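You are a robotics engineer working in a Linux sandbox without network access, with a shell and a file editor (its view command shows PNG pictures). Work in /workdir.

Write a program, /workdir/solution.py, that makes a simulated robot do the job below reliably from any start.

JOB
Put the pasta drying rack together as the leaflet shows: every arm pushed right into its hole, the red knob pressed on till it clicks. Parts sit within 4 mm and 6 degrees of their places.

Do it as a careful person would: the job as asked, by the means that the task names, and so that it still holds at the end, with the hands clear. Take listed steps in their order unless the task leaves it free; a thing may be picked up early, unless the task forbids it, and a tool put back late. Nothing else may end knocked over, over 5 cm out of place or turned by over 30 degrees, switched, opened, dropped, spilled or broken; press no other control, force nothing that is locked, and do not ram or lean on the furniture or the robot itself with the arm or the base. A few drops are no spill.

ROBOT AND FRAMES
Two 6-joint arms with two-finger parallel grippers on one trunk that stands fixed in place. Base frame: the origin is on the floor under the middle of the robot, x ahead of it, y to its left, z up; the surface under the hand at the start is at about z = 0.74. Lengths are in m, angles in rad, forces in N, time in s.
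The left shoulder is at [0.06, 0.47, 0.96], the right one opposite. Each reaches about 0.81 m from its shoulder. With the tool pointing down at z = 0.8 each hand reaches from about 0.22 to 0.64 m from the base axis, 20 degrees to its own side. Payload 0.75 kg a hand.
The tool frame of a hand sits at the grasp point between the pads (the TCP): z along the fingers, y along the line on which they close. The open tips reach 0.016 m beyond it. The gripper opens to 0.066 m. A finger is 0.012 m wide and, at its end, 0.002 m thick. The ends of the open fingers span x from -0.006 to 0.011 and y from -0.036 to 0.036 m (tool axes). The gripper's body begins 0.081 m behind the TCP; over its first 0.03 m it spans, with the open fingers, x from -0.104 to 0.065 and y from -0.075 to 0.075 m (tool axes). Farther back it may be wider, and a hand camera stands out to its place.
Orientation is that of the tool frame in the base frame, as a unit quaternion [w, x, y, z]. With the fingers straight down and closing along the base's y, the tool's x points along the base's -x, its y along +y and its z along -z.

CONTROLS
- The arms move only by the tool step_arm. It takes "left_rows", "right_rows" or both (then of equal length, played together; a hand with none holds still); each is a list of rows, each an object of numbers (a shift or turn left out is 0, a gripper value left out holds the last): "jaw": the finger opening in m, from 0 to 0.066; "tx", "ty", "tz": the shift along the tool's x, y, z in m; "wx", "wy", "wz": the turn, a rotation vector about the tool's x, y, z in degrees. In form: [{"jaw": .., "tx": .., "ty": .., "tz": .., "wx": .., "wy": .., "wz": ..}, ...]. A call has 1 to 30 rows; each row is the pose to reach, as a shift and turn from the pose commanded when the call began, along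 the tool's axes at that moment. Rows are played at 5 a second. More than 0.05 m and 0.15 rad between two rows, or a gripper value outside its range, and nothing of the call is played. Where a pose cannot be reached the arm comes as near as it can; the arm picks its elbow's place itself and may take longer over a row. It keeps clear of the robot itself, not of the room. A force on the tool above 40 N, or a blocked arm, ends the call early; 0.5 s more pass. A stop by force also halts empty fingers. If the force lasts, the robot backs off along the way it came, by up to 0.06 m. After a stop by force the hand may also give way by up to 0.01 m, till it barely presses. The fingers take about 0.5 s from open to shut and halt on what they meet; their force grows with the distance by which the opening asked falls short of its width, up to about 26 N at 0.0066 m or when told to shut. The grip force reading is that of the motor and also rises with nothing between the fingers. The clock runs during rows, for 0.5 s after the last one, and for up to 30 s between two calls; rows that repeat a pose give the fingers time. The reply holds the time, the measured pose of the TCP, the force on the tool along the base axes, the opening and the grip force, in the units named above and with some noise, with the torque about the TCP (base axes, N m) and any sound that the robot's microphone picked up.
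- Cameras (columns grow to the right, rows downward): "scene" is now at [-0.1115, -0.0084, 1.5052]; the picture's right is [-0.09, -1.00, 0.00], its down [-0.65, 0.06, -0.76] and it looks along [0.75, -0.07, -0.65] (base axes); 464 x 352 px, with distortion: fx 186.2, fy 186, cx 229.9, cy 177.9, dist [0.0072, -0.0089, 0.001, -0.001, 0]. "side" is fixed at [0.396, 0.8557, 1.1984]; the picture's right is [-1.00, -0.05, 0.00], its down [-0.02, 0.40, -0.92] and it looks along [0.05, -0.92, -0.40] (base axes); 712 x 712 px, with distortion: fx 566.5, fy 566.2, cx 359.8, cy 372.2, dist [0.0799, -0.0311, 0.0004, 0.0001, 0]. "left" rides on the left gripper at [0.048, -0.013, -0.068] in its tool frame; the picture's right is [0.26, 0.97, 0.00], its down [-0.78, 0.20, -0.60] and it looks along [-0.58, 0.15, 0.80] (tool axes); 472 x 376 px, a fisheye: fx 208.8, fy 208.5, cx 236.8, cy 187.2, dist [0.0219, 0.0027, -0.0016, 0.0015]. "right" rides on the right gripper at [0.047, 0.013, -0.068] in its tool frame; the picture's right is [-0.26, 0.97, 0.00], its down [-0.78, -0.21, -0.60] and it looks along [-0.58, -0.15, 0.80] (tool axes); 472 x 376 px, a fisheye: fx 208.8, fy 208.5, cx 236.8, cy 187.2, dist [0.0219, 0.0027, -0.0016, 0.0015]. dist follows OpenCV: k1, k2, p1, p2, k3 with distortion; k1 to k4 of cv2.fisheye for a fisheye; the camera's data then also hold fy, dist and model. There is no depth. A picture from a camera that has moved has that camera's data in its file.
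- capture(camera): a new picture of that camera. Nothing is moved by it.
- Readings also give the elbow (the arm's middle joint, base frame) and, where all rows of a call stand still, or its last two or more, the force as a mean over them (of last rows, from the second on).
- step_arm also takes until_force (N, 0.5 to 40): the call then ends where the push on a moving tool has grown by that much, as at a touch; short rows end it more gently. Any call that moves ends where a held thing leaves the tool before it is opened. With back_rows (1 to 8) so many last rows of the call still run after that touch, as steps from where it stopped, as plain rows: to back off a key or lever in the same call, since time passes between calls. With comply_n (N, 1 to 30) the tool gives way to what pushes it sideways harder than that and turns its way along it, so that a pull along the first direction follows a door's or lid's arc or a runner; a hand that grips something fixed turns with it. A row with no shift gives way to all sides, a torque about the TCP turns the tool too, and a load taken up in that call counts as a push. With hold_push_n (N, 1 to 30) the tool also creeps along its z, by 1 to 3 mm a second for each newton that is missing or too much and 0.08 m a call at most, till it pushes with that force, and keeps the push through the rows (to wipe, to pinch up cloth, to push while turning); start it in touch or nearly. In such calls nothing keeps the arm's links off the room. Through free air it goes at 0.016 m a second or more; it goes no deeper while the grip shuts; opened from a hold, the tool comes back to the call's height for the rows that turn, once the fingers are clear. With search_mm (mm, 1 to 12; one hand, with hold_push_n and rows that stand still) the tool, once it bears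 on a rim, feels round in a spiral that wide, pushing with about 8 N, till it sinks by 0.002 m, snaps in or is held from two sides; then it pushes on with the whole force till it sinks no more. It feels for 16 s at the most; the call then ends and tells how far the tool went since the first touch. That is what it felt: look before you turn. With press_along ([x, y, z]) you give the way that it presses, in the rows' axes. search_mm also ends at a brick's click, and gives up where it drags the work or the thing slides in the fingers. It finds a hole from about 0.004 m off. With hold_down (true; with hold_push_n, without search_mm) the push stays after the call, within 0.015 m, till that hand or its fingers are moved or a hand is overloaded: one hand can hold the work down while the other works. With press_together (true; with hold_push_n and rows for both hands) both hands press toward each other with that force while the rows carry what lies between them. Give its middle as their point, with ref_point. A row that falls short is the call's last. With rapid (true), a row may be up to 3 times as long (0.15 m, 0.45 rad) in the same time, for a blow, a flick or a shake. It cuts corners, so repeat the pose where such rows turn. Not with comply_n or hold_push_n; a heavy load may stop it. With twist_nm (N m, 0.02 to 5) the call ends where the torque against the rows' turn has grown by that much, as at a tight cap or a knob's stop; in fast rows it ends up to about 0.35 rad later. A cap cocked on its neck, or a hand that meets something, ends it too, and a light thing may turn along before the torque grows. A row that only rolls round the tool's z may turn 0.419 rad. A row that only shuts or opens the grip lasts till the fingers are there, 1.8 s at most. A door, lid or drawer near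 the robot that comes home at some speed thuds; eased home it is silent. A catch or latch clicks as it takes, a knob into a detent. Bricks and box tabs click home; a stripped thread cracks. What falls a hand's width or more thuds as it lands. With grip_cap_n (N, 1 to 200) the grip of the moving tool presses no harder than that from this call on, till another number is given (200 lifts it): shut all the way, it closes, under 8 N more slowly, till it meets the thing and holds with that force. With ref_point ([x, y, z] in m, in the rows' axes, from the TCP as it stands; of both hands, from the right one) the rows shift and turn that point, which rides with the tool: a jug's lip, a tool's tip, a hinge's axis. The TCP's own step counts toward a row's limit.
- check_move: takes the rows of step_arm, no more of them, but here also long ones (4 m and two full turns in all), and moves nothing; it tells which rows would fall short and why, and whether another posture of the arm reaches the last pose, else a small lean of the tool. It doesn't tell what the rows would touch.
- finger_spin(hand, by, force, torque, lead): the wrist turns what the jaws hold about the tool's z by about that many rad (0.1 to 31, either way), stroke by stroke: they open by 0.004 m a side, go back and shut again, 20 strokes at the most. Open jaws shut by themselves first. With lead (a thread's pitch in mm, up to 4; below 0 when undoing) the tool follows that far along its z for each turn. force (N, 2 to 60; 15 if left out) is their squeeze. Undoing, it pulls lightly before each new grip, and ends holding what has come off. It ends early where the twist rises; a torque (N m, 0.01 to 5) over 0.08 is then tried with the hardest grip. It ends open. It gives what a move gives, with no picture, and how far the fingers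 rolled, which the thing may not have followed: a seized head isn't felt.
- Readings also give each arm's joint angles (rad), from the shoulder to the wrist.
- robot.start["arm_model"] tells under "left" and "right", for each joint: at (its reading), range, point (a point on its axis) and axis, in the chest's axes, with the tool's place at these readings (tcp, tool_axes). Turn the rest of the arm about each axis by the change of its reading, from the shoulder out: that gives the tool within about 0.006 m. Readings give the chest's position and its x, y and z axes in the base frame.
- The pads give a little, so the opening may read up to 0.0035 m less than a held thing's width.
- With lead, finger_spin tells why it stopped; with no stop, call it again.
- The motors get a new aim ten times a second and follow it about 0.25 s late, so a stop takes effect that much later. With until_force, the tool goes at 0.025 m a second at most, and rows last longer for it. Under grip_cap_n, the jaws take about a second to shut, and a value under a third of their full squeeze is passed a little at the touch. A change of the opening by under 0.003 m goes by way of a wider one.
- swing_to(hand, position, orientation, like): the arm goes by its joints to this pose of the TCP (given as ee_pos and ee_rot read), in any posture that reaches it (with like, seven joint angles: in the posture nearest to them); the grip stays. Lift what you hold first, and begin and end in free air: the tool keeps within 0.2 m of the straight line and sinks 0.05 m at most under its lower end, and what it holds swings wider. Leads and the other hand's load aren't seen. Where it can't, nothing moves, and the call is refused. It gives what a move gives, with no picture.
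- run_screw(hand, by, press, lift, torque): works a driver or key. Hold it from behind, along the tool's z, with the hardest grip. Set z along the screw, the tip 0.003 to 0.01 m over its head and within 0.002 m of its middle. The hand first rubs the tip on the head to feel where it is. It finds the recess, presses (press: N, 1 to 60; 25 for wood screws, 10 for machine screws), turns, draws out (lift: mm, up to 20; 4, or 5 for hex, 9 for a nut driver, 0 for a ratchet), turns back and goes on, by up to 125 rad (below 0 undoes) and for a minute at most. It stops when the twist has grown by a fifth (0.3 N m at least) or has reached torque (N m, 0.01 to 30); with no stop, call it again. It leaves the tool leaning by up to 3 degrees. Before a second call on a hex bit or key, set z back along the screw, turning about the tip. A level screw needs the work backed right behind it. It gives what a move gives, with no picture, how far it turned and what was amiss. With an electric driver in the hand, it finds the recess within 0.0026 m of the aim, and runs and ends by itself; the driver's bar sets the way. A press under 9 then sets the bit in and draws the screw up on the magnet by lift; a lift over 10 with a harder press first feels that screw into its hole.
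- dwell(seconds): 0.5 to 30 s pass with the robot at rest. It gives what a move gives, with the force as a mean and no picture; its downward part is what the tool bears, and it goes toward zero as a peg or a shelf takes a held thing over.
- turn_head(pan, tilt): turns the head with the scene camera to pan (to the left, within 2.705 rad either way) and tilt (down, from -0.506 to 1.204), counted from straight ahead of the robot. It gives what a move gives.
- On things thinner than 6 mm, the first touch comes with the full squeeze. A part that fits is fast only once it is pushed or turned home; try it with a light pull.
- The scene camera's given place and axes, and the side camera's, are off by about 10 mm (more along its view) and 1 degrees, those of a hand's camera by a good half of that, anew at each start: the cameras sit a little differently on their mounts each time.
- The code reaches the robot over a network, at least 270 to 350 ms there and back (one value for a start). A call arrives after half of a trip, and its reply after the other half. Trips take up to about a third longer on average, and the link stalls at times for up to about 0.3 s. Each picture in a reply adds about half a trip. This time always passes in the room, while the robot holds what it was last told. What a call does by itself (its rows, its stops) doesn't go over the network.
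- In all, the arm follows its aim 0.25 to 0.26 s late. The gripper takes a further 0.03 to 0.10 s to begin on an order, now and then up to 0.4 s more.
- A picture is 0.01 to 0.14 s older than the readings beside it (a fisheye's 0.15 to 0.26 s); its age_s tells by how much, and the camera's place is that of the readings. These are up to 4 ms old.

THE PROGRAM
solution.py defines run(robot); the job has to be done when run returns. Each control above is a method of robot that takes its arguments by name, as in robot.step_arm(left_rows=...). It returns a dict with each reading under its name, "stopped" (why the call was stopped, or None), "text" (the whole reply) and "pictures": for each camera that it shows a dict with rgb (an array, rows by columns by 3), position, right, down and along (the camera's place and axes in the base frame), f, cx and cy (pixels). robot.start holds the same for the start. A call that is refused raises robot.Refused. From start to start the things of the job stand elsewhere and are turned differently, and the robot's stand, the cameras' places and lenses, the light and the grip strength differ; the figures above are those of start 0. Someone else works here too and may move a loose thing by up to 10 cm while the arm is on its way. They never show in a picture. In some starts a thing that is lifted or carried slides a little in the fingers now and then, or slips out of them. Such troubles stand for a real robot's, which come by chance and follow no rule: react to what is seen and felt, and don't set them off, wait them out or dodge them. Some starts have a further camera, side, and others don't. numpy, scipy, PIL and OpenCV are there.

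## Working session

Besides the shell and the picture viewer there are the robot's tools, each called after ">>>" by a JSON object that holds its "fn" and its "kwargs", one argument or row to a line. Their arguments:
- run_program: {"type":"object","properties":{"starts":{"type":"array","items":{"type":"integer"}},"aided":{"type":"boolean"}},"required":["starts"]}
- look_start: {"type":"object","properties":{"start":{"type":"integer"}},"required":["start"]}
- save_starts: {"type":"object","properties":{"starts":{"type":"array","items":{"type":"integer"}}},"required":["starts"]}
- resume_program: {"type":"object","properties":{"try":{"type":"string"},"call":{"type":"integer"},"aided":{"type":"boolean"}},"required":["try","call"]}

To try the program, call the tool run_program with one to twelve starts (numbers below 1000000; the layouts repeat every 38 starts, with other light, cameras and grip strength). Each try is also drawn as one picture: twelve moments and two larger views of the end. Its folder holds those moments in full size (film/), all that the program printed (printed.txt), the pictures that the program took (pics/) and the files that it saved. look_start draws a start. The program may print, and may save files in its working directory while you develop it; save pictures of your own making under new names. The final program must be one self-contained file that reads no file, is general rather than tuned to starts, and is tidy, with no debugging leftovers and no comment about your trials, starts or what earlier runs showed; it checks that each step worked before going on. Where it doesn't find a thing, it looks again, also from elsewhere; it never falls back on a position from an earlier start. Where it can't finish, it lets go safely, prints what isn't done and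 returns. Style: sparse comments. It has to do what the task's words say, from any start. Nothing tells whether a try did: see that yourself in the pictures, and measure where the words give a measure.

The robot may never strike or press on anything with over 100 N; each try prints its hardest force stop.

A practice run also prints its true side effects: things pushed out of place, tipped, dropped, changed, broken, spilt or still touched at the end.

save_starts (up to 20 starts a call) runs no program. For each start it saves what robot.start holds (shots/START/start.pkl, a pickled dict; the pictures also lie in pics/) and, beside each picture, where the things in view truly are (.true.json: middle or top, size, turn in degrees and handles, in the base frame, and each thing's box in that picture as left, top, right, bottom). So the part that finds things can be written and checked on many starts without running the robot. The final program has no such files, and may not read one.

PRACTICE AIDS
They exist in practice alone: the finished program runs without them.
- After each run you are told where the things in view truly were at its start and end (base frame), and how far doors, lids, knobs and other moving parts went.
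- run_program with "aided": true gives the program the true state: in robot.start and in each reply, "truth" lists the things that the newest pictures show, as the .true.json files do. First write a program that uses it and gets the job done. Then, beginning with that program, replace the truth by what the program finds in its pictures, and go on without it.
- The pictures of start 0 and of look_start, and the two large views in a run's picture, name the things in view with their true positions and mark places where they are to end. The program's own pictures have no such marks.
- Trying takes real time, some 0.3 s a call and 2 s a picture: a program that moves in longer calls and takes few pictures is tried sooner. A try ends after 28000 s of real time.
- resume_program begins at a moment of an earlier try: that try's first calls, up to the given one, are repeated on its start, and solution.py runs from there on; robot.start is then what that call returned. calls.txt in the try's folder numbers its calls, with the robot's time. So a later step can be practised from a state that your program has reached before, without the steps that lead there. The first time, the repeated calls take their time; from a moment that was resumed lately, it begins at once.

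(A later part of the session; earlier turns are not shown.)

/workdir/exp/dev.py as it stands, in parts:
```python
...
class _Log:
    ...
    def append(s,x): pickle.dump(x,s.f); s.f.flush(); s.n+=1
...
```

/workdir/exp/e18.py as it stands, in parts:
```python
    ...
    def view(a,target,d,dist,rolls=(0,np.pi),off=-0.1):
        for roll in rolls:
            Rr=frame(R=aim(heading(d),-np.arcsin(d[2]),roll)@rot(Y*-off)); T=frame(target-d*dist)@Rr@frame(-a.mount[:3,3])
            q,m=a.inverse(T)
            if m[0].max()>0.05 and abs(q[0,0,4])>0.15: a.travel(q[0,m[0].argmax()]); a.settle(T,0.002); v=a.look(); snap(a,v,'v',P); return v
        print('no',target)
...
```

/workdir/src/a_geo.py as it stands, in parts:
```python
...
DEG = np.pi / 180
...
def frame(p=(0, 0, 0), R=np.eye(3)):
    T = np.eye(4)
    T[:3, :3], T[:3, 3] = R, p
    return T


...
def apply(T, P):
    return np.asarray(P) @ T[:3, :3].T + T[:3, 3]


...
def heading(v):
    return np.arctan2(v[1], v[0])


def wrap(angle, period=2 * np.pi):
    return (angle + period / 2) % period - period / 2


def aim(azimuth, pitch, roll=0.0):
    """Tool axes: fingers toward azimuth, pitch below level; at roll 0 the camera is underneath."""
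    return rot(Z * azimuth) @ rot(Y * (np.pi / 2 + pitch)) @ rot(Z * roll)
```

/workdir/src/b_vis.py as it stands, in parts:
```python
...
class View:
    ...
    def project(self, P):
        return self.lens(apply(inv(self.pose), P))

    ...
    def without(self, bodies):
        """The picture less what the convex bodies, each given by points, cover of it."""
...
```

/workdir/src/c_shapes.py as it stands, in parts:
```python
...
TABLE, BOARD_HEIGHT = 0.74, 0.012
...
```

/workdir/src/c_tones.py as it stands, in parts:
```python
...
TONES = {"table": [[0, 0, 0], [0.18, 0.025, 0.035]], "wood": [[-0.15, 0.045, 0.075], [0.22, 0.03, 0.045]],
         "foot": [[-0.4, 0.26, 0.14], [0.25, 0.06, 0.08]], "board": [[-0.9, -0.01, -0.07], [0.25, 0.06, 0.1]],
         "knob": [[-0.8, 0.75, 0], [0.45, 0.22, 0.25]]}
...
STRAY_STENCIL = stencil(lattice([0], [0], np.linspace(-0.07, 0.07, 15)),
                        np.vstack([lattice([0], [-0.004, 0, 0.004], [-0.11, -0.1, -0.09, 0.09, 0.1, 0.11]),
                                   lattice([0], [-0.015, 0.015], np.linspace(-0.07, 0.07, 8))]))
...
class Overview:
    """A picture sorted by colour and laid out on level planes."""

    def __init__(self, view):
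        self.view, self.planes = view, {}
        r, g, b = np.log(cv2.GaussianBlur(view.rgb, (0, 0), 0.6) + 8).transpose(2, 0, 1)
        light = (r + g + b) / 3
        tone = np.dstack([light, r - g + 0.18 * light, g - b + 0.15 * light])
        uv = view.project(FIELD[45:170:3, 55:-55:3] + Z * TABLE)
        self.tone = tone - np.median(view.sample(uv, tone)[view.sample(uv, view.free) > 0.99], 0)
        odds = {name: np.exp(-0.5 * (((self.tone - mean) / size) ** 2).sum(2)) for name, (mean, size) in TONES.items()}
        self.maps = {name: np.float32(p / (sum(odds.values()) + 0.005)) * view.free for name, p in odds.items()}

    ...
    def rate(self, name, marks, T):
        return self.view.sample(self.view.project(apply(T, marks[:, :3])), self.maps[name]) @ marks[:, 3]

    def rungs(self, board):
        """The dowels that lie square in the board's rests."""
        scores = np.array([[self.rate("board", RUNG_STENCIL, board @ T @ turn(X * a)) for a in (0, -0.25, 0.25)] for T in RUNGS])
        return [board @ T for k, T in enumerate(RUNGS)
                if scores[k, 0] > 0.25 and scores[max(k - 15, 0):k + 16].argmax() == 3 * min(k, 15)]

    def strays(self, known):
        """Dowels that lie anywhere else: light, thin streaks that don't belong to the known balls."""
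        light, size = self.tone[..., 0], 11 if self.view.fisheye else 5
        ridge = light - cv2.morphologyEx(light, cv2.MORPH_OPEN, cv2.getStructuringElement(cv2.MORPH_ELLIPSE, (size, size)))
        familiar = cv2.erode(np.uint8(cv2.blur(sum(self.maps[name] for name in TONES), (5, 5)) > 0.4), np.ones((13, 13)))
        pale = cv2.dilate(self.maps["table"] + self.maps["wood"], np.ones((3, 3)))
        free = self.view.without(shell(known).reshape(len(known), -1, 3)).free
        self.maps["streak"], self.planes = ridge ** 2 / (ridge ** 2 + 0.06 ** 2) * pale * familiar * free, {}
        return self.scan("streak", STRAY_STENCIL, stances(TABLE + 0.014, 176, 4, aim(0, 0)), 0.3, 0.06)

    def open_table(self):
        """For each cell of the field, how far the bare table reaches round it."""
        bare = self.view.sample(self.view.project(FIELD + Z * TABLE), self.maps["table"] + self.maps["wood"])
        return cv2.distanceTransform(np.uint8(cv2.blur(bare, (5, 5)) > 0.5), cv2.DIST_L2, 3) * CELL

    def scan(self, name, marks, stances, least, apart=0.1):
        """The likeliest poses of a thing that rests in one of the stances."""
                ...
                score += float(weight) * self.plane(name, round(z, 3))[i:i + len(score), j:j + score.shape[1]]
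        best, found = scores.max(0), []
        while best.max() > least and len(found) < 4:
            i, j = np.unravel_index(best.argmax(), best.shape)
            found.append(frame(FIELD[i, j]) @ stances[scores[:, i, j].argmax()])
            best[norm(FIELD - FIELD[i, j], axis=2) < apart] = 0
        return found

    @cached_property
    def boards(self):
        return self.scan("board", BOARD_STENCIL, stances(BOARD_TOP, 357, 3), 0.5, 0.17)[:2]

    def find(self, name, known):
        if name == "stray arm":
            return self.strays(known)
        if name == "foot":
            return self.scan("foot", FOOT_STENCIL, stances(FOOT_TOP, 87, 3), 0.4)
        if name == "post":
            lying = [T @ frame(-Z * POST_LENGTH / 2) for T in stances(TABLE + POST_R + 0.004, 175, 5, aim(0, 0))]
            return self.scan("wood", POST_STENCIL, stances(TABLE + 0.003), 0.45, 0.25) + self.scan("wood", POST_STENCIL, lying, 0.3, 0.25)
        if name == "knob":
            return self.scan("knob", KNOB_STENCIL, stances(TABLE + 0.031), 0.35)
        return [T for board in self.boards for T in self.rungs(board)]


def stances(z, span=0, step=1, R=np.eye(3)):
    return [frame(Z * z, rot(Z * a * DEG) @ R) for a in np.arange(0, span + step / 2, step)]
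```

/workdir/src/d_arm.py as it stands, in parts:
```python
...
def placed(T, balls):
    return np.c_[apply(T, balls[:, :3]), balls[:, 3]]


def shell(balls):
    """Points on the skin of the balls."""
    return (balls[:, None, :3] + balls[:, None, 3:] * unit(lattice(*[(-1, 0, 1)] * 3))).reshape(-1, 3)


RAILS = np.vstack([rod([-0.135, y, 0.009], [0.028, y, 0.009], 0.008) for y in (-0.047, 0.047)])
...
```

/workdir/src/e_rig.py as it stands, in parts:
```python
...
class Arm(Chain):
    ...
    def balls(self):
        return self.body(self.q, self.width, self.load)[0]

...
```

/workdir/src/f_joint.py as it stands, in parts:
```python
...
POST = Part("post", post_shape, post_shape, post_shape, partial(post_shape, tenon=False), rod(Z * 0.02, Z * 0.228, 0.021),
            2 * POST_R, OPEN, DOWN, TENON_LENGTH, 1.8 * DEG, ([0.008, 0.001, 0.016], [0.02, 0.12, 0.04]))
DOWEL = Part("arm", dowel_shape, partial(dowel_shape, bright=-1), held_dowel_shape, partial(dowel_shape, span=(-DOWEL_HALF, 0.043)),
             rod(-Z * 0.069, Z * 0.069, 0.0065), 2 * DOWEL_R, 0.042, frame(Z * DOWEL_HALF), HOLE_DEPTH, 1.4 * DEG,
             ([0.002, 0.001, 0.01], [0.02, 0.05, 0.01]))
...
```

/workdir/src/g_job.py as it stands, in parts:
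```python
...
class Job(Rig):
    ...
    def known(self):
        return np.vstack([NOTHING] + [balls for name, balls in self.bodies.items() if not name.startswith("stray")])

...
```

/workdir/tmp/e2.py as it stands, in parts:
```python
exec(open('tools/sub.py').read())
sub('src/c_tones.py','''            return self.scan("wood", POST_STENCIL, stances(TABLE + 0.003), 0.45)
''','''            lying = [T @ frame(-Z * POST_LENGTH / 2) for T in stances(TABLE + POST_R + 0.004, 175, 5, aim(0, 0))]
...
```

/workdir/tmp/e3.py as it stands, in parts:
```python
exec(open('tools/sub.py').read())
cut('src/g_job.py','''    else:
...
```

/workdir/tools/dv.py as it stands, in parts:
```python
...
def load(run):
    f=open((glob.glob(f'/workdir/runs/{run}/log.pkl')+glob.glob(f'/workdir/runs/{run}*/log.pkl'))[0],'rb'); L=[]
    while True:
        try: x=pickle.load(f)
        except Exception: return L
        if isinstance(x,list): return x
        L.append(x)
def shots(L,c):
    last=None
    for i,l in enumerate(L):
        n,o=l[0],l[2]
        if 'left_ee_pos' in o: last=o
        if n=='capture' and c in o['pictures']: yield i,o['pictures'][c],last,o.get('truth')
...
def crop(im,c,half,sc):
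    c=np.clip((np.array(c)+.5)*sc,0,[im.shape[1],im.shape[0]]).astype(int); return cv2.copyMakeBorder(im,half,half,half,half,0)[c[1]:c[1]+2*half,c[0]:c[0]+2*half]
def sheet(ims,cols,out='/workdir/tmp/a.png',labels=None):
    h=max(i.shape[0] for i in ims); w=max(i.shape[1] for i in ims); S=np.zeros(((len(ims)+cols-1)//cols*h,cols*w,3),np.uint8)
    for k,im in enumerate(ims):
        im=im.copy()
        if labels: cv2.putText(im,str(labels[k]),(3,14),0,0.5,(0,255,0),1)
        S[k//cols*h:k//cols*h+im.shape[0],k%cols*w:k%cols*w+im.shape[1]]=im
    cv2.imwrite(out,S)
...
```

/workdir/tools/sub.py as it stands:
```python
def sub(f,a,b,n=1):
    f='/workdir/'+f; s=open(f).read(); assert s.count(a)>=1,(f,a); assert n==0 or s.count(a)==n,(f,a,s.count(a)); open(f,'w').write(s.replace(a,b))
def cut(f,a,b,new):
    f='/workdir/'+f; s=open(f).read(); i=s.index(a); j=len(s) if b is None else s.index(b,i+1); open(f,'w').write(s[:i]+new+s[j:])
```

View /workdir/tmp/a.png

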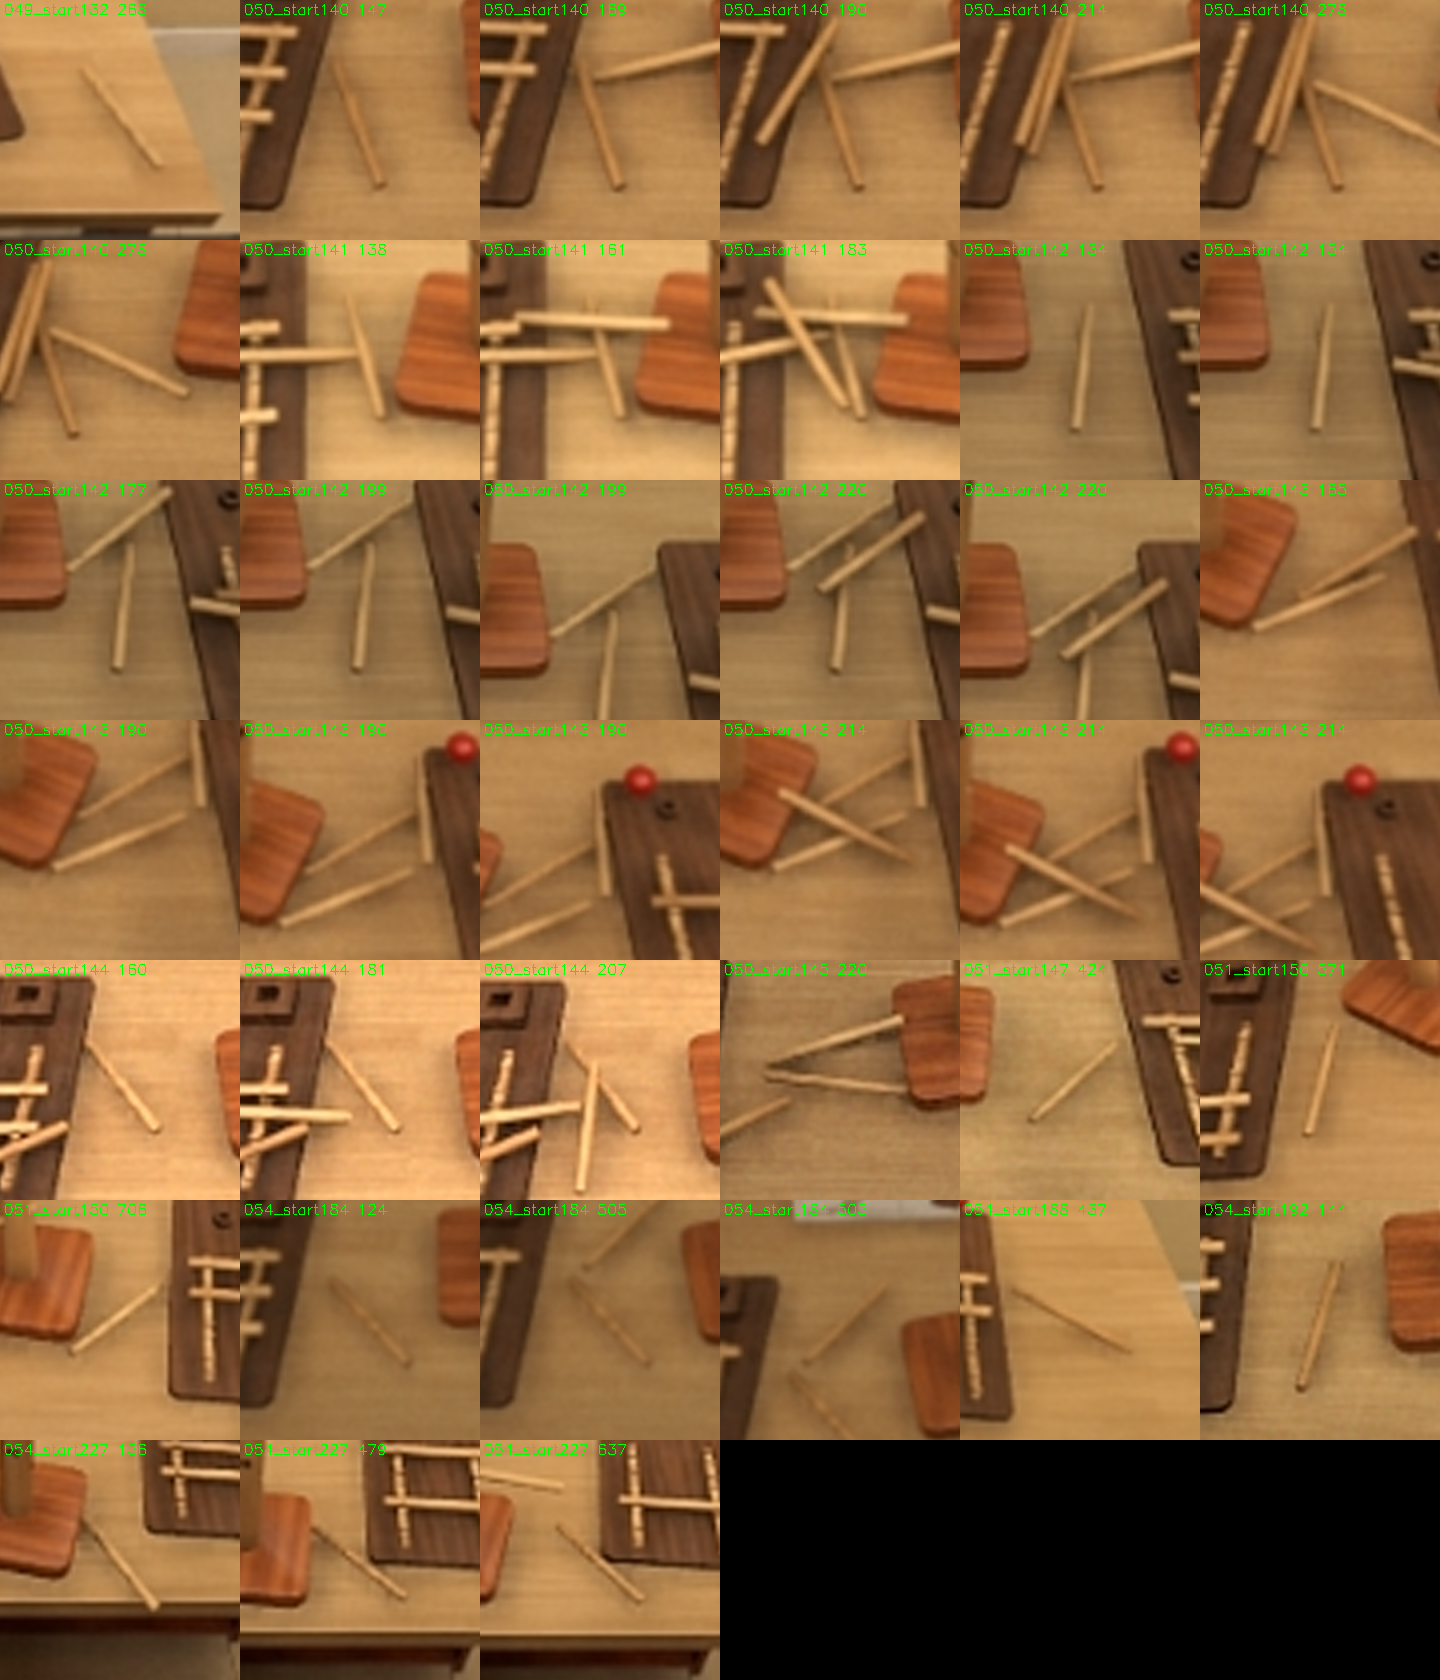

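```bash
cd /workdir && cat > tmp/t27.py <<'E'
exec(open('/workdir/tools/dv.py').read())
S=[]
for d in sorted(glob.glob('runs/05[014]*')+glob.glob('runs/049_start132')):
    L=load(d[5:]); st=pickle.loads(list(pickle.load(open(d+'/states.pkl','rb')).values())[-1])[2]; last=None; ref=None; n=0
    for i,pic,o,truth in shots(L,'scene'):
        if abs(o['head pan, tilt'][0])>.1: continue
        loose=[t for t in truth if t['name']=='drying arm' and .7<t['centre'][2]<.8 and not .7665<t['centre'][2]<.7765]
        key=[np.round(t['centre'],2).tolist() for t in loose]
        if not loose: ref=pic
        n=n+1 if key==last else 0
        if loose and len(loose)<3 and n in (0,4): S.append((d[5:],i,pic,ref,st['skew'],truth,loose))
        last=key
pickle.dump(S,open('tmp/strays.pkl','wb')); print(len(S))
E
python tmp/t27.py
cat > tmp/t28.py <<'E'
exec(open('/workdir/tools/dv.py').read())
S=pickle.load(open('tmp/strays.pkl','rb'))
def ov(pic,skew):
    v=View(pic); v.pose=frame(skew)@v.pose; return Overview(v)
def lines(s):
    light=s.tone[...,0]; k=cv2.getStructuringElement(cv2.MORPH_ELLIPSE,(5,5))
    return cv2.morphologyEx(light,cv2.MORPH_CLOSE,k)-cv2.morphologyEx(light,cv2.MORPH_OPEN,k)
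def new(s,ref,known,c):
    ridge=(lines(s)-cv2.dilate(lines(ref),np.ones((3,3)))*0.8).clip(0)
    familiar = cv2.erode(np.uint8(cv2.blur(sum(s.maps[name] for name in TONES), (5, 5)) > 0.4), np.ones((13, 13)))
    pale = cv2.dilate(s.maps["table"] + s.maps["wood"], np.ones((3, 3)))
    free = s.view.without(shell(known).reshape(len(known), -1, 3)).free
    s.maps["streak"], s.planes = np.float32(ridge ** 2 / (ridge ** 2 + c ** 2) * pale *familiar* free), {}
    return s.scan("streak", STRAY_STENCIL, stances(TABLE + 0.014, 176, 4, aim(0, 0)), 0.1, 0.06)
def diff(s,ref,known,c):
    d=cv2.GaussianBlur(s.tone-ref.tone,(0,0),.5); d=d-cv2.medianBlur(np.float32(d),5) if 0 else d-cv2.GaussianBlur(d,(0,0),4)
    ridge=norm(d*[1,2,1.5],axis=2)
    pale = cv2.dilate(s.maps["table"] + s.maps["wood"], np.ones((3, 3)))
    free = s.view.without(shell(known).reshape(len(known), -1, 3)).free
    s.maps["streak"], s.planes = np.float32(ridge ** 2 / (ridge ** 2 + c ** 2) * pale * free), {}
    return s.scan("streak", STRAY_STENCIL, stances(TABLE + 0.014, 176, 4, aim(0, 0)), 0.1, 0.06)
def old(s,ref,known,c):
    s.strays(known); return s.scan("streak", STRAY_STENCIL, stances(TABLE + 0.014, 176, 4, aim(0, 0)), 0.1, 0.06)
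def known_of(s,truth,loose):
    B=[placed(T,RAILS) for T in s.boards]+[placed(T,DOWEL.balls) for b in s.boards for T in s.rungs(b)]
    for t in truth:
        if t['name']=='rack post': B.append(placed(frame(np.array(t['centre'])-Z*.1225),POST.balls))
        if t['name']=='drying arm' and t['centre'][2]>.83: B.append(placed(frame(t['centre'],aim(t['yaw']*DEG,0)),DOWEL.balls))
    return np.vstack(B)
if __name__=='__main__':
  M=[(f,c) for f,c in eval(sys.argv[1])]; R=[]; ims=[]
  for name,i,pic,refpic,skew,truth,loose in S:
    s,ref=ov(pic,skew),ov(refpic,skew); known=known_of(s,truth,loose); row=[]
    for f,c in M:
        F=f(s,ref,known,c); sc=[s.rate('streak',STRAY_STENCIL,T) for T in F]
        def rel(T,t): 
            d=T[:3,3]-t['centre']; ax=aim(t['yaw']*DEG,0)[:,2]; return abs(d@ax),abs(np.cross(d,ax)[2]),abs(wrap(heading(T[:,2])-t['yaw']*DEG,np.pi))
        hit=[max([x for T,x in zip(F,sc) if np.all(np.array(rel(T,t))<[.045,.03,.3])],default=0) for t in loose]
        false=max([x for T,x in zip(F,sc) if not any(np.all(np.array(rel(T,t))<[.12,.035,.5]) for t in loose)],default=0)
        row+=[max(hit),false]
    R.append(row); print(name,i,[t['centre'][2] for t in loose],np.round(row,2))
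  R=np.array(R); print('best is true',[(R[:,2*k]>R[:,2*k+1]).sum() for k in range(len(M))],len(R))
E
python tmp/t28.py '[(old,0),(new,.05),(diff,.06)]'
```

```text
47
049_start132 268 [0.746] [0.   0.34 0.71 0.18 0.64 0.24]
049_start132 453 [0.746] [0.   0.34 0.71 0.35 0.64 0.59]
050_start140 147 [0.746] [0.37 0.38 0.48 0.21 0.55 0.6 ]
050_start140 169 [0.746, 0.762] [0.87 0.48 0.64 0.   0.6  0.61]
050_start141 138 [0.746, 0.766] [0.78 0.31 0.65 0.   0.53 0.52]
050_start142 134 [0.746] [0.85 0.5  0.78 0.15 0.55 0.31]
050_start142 177 [0.746, 0.752] [0.82 0.64 0.68 0.68 0.57 0.61]
050_start143 142 [0.752] [0.61 0.7  0.46 0.34 0.57 0.31]
050_start143 165 [0.746, 0.752] [0.85 0.   0.75 0.   0.49 0.3 ]
050_start144 160 [0.746] [0.55 0.7  0.52 0.43 0.58 0.29]
050_start144 207 [0.752, 0.746] [0.8  0.71 0.74 0.43 0.57 0.55]
050_start145 158 [0.76] [0.82 0.33 0.64 0.17 0.   0.56]
050_start145 180 [0.759] [0.79 0.35 0.64 0.16 0.52 0.56]
050_start145 199 [0.759, 0.758] [0.77 0.35 0.6  0.   0.54 0.52]
051_start146 126 [0.763] [0.61 0.25 0.65 0.29 0.56 0.2 ]
051_start146 330 [0.758] [0.   0.37 0.   0.59 0.64 0.61]
051_start146 444 [0.758, 0.764] [0.71 0.41 0.65 0.46 0.63 0.61]
051_start146 470 [0.758] [0.   0.43 0.   0.47 0.63 0.61]
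051_start147 424 [0.746] [0.55 0.34 0.53 0.37 0.   0.59]
051_start148 124 [0.766] [0.88 0.32 0.64 0.26 0.67 0.34]
051_start148 151 [0.758] [0.   0.37 0.13 0.15 0.5  0.36]
051_start148 333 [0.758] [0.   0.31 0.   0.6  0.   0.51]
051_start148 379 [0.758, 0.766] [0.9  0.34 0.69 0.34 0.68 0.65]
051_start148 406 [0.758] [0.   0.35 0.   0.32 0.53 0.55]
051_start149 125 [0.761] [0.76 0.43 0.59 0.36 0.56 0.28]
051_start149 394 [0.758] [0.   0.42 0.62 0.18 0.51 0.27]
051_start150 143 [0.759] [0.75 0.3  0.76 0.16 0.65 0.36]
051_start150 226 [0.765] [0.53 0.31 0.55 0.26 0.49 0.47]
051_start150 353 [0.765] [0.57 0.38 0.51 0.7  0.   0.7 ]
051_start150 380 [0.758] [0.   0.3  0.27 0.69 0.   0.7 ]
051_start150 571 [0.758, 0.746] [0.75 0.34 0.7  0.66 0.   0.59]
051_start150 598 [0.758] [0.   0.34 0.28 0.64 0.   0.59]
051_start150 706 [0.746] [0.74 0.41 0.   0.42 0.   0.61]
054_start184 124 [0.746] [0.   0.2  0.43 0.2  0.41 0.17]
054_start184 285 [0.746] [0.23 0.29 0.43 0.53 0.   0.6 ]
054_start184 505 [0.746, 0.746] [0.   0.29 0.6  0.44 0.   0.6 ]
054_start186 121 [0.753] [0.53 0.25 0.46 0.19 0.54 0.3 ]
054_start186 360 [0.753] [0.83 0.24 0.74 0.38 0.   0.62]
054_start187 134 [0.758] [0.79 0.38 0.61 0.34 0.52 0.44]
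054_start187 392 [0.76] [0.62 0.42 0.54 0.52 0.54 0.6 ]
054_start188 111 [0.782] [0.35 0.23 0.28 0.2  0.35 0.19]
054_start188 437 [0.746] [0.   0.26 0.75 0.   0.66 0.18]
054_start192 144 [0.746] [0.5  0.41 0.58 0.22 0.   0.63]
054_start227 156 [0.746] [0.57 0.45 0.6  0.42 0.62 0.6 ]
054_start227 226 [0.746] [0.57 0.46 0.6  0.41 0.62 0.62]
054_start227 479 [0.746] [0.45 0.48 0.64 0.29 0.53 0.63]
054_start227 637 [0.746] [0.56 0.52 0.66 0.57 0.   0.63]
best is true [np.int64(29), np.int64(36), np.int64(26)] 47
```

```bash
cd /workdir && cat > tmp/t29.py <<'E'
__name__='x'; exec(open('/workdir/tmp/t28.py').read())
ims=[];lab=[]
for name,i,pic,refpic,skew,truth,loose in S:
    s,ref=ov(pic,skew),ov(refpic,skew); known=known_of(s,truth,loose); known[known[:,2]>.82,3]+=.012
    F=new(s,ref,known,.05); sc=[s.rate('streak',STRAY_STENCIL,T) for T in F]
    def rel(T,t): 
        d=T[:3,3]-t['centre']; ax=aim(t['yaw']*DEG,0)[:,2]; return abs(d@ax),abs(np.cross(d,ax)[2]),abs(wrap(heading(T[:,2])-t['yaw']*DEG,np.pi))
    hit=max([x for t in loose for T,x in zip(F,sc) if np.all(np.array(rel(T,t))<[.045,.03,.3])],default=0)
    for T,x in zip(F,sc):
        if (x>.38 or x>hit) and not any(np.all(np.array(rel(T,t))<[.12,.035,.5]) for t in loose):
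            im=cv2.resize(pic['rgb'][...,::-1],None,fx=3,fy=3,interpolation=cv2.INTER_CUBIC)
            for u in s.view.project(apply(T,np.outer([-.075,.075],Z))): cv2.circle(im,tuple(((u+.5)*3).astype(int).tolist()),3,(255,0,0),1)
            ims.append(crop(im,s.view.project(T[None,:3,3])[0],120,3)); lab.append('%s %d %.2f>%.2f'%(name[9:],i,x,hit)); break
sheet(ims,6,labels=lab)
E
python tmp/t29.py
```

```text
(no output)
```

View /workdir/tmp/a.png

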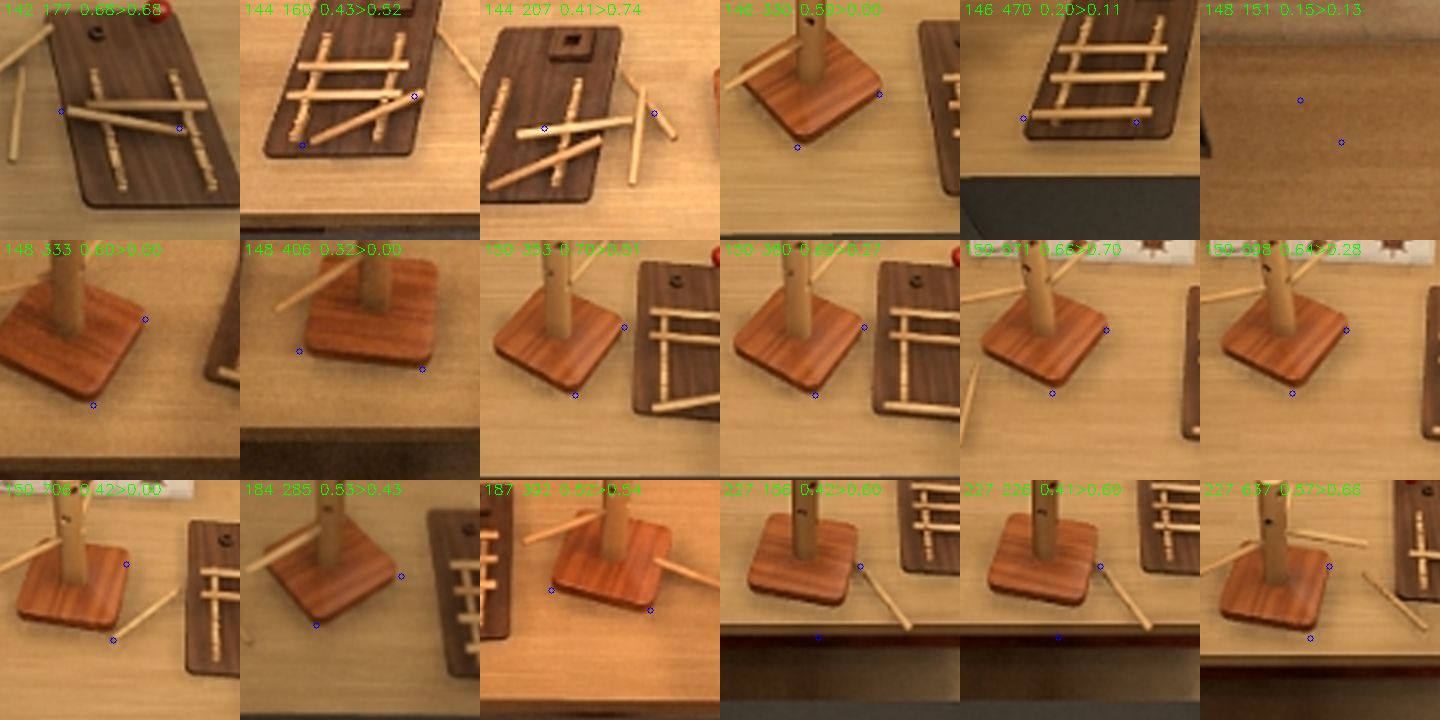

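```bash
cd /workdir && cat > tmp/e4.py <<'E'
exec(open('tools/sub.py').read())
cut('src/c_tones.py','    def strays(self, known):','    def open_table','''    @cached_property
    def streaks(self):
        """How strongly thin lines show: light ones, and dark ones on the open table, as under a dowel."""
        light, disc = self.tone[..., 0], cv2.getStructuringElement(cv2.MORPH_ELLIPSE, (11, 11) if self.view.fisheye else (5, 5))
        lighter, darker = (cv2.morphologyEx(light, kind, disc) for kind in (cv2.MORPH_TOPHAT, cv2.MORPH_BLACKHAT))
        return lighter + darker * (1 - cv2.dilate(self.maps["foot"] + self.maps["board"], disc))

    def strays(self, known):
        """Dowels that lie anywhere else: streaks that are new and don't belong to the known balls."""
        fresh = self.streaks - 0.8 * np.minimum(cv2.dilate(self.before.streaks, np.ones((3, 3))), self.streaks) if self.before else self.streaks
        familiar = cv2.erode(np.uint8(cv2.blur(sum(self.maps[name] for name in TONES), (5, 5)) > 0.4), np.ones((13, 13)))
        pale = cv2.dilate(self.maps["table"] + self.maps["wood"], np.ones((3, 3)))
        free = self.view.without(shell(known).reshape(len(known), -1, 3)).free
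        self.maps["streak"], self.planes = fresh ** 2 / (fresh ** 2 + 0.05 ** 2) * pale * familiar * free, {}
        return self.scan("streak", STRAY_STENCIL, stances(TABLE + 0.014, 176, 4, aim(0, 0)), 0.3, 0.06)

''')
sub('src/c_tones.py','''    def __init__(self, view):
        self.view, self.planes = view, {}''','''    def __init__(self, view):
        self.view, self.planes, self.before = view, {}, None''')
E
python tmp/e4.py; cat >> tmp/t28.py <<'E'
E
sed -i 's/^def known_of/def cur(s,ref,known,c):\n    s.before=ref if c else None; known=known.copy(); known[known[:,2]>.82,3]+=.01; s.strays(known); return s.scan("streak", STRAY_STENCIL, stances(TABLE + 0.014, 176, 4, aim(0, 0)), 0.1, 0.06)\ndef known_of/' tmp/t28.py; python tmp/t28.py '[(cur,0),(cur,1)]'
```

```text
049_start132 268 [0.746] [0.69 0.38 0.7  0.13]
049_start132 453 [0.746] [0.7  0.39 0.71 0.23]
050_start140 147 [0.746] [0.5  0.39 0.45 0.25]
050_start140 169 [0.746, 0.762] [0.73 0.49 0.77 0.  ]
050_start141 138 [0.746, 0.766] [0.72 0.34 0.75 0.  ]
050_start142 134 [0.746] [0.69 0.52 0.78 0.33]
050_start142 177 [0.746, 0.752] [0.72 0.61 0.76 0.64]
050_start143 142 [0.752] [0.53 0.74 0.49 0.57]
050_start143 165 [0.746, 0.752] [0.71 0.   0.77 0.  ]
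050_start144 160 [0.746] [0.48 0.68 0.48 0.61]
050_start144 207 [0.752, 0.746] [0.63 0.7  0.79 0.67]
050_start145 158 [0.76] [0.66 0.33 0.7  0.19]
050_start145 180 [0.759] [0.6  0.35 0.59 0.24]
050_start145 199 [0.759, 0.758] [0.68 0.36 0.69 0.  ]
051_start146 126 [0.763] [0.6  0.52 0.65 0.16]
051_start146 330 [0.758] [0.   0.37 0.   0.25]
051_start146 444 [0.758, 0.764] [0.7  0.27 0.69 0.12]
051_start146 470 [0.758] [0.   0.31 0.   0.11]
051_start147 424 [0.746] [0.54 0.38 0.53 0.23]
051_start148 124 [0.766] [0.73 0.44 0.77 0.18]
051_start148 151 [0.758] [0.   0.38 0.   0.14]
051_start148 333 [0.758] [0.   0.34 0.   0.11]
051_start148 379 [0.758, 0.766] [0.8  0.41 0.79 0.15]
051_start148 406 [0.758] [0.   0.4  0.   0.11]
051_start149 125 [0.761] [0.59 0.46 0.63 0.18]
051_start149 394 [0.758] [0.46 0.44 0.35 0.12]
051_start150 143 [0.759] [0.79 0.33 0.81 0.14]
051_start150 226 [0.765] [0.49 0.32 0.53 0.17]
051_start150 353 [0.765] [0.57 0.35 0.56 0.36]
051_start150 380 [0.758] [0.   0.34 0.   0.25]
051_start150 571 [0.758, 0.746] [0.66 0.38 0.71 0.3 ]
051_start150 598 [0.758] [0.   0.35 0.   0.29]
051_start150 706 [0.746] [0.67 0.41 0.57 0.28]
054_start184 124 [0.746] [0.49 0.23 0.43 0.  ]
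054_start184 285 [0.746] [0.47 0.14 0.43 0.14]
054_start184 505 [0.746, 0.746] [0.6  0.   0.59 0.  ]
054_start186 121 [0.753] [0.48 0.4  0.43 0.17]
054_start186 360 [0.753] [0.75 0.24 0.77 0.17]
054_start187 134 [0.758] [0.74 0.41 0.81 0.19]
054_start187 392 [0.76] [0.55 0.47 0.51 0.33]
054_start188 111 [0.782] [0.35 0.26 0.34 0.1 ]
054_start188 437 [0.746] [0.69 0.33 0.72 0.12]
054_start192 144 [0.746] [0.54 0.44 0.57 0.18]
054_start227 156 [0.746] [0.52 0.48 0.48 0.27]
054_start227 226 [0.746] [0.52 0.5  0.49 0.26]
054_start227 479 [0.746] [0.62 0.49 0.58 0.18]
054_start227 637 [0.746] [0.68 0.49 0.73 0.23]
best is true [np.int64(37), np.int64(38)] 47
```

```bash
cd /workdir && ls && wc -l src/*.py && cat build.sh && ls runs 2>/dev/null | tail -5
```

```text
__pycache__
build.sh
exp
pics
runs
shots
solution.py
src
start0
tmp
tools
   98 src/a_geo.py
  221 src/b_vis.py
  152 src/c_shapes.py
  123 src/c_tones.py
  156 src/d_arm.py
  259 src/e_rig.py
  245 src/f_joint.py
  653 src/g_job.py
   14 src/z_run.py
 1921 total
#!/bin/sh
# usage: build.sh [experiment]
if [ -n "$1" ]; then cat src/*.py exp/dev.py exp/$1.py > solution.py; else cat src/*.py > solution.py; fi
python -m py_compile solution.py
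054_start186
054_start187
054_start188
054_start192
054_start227
```

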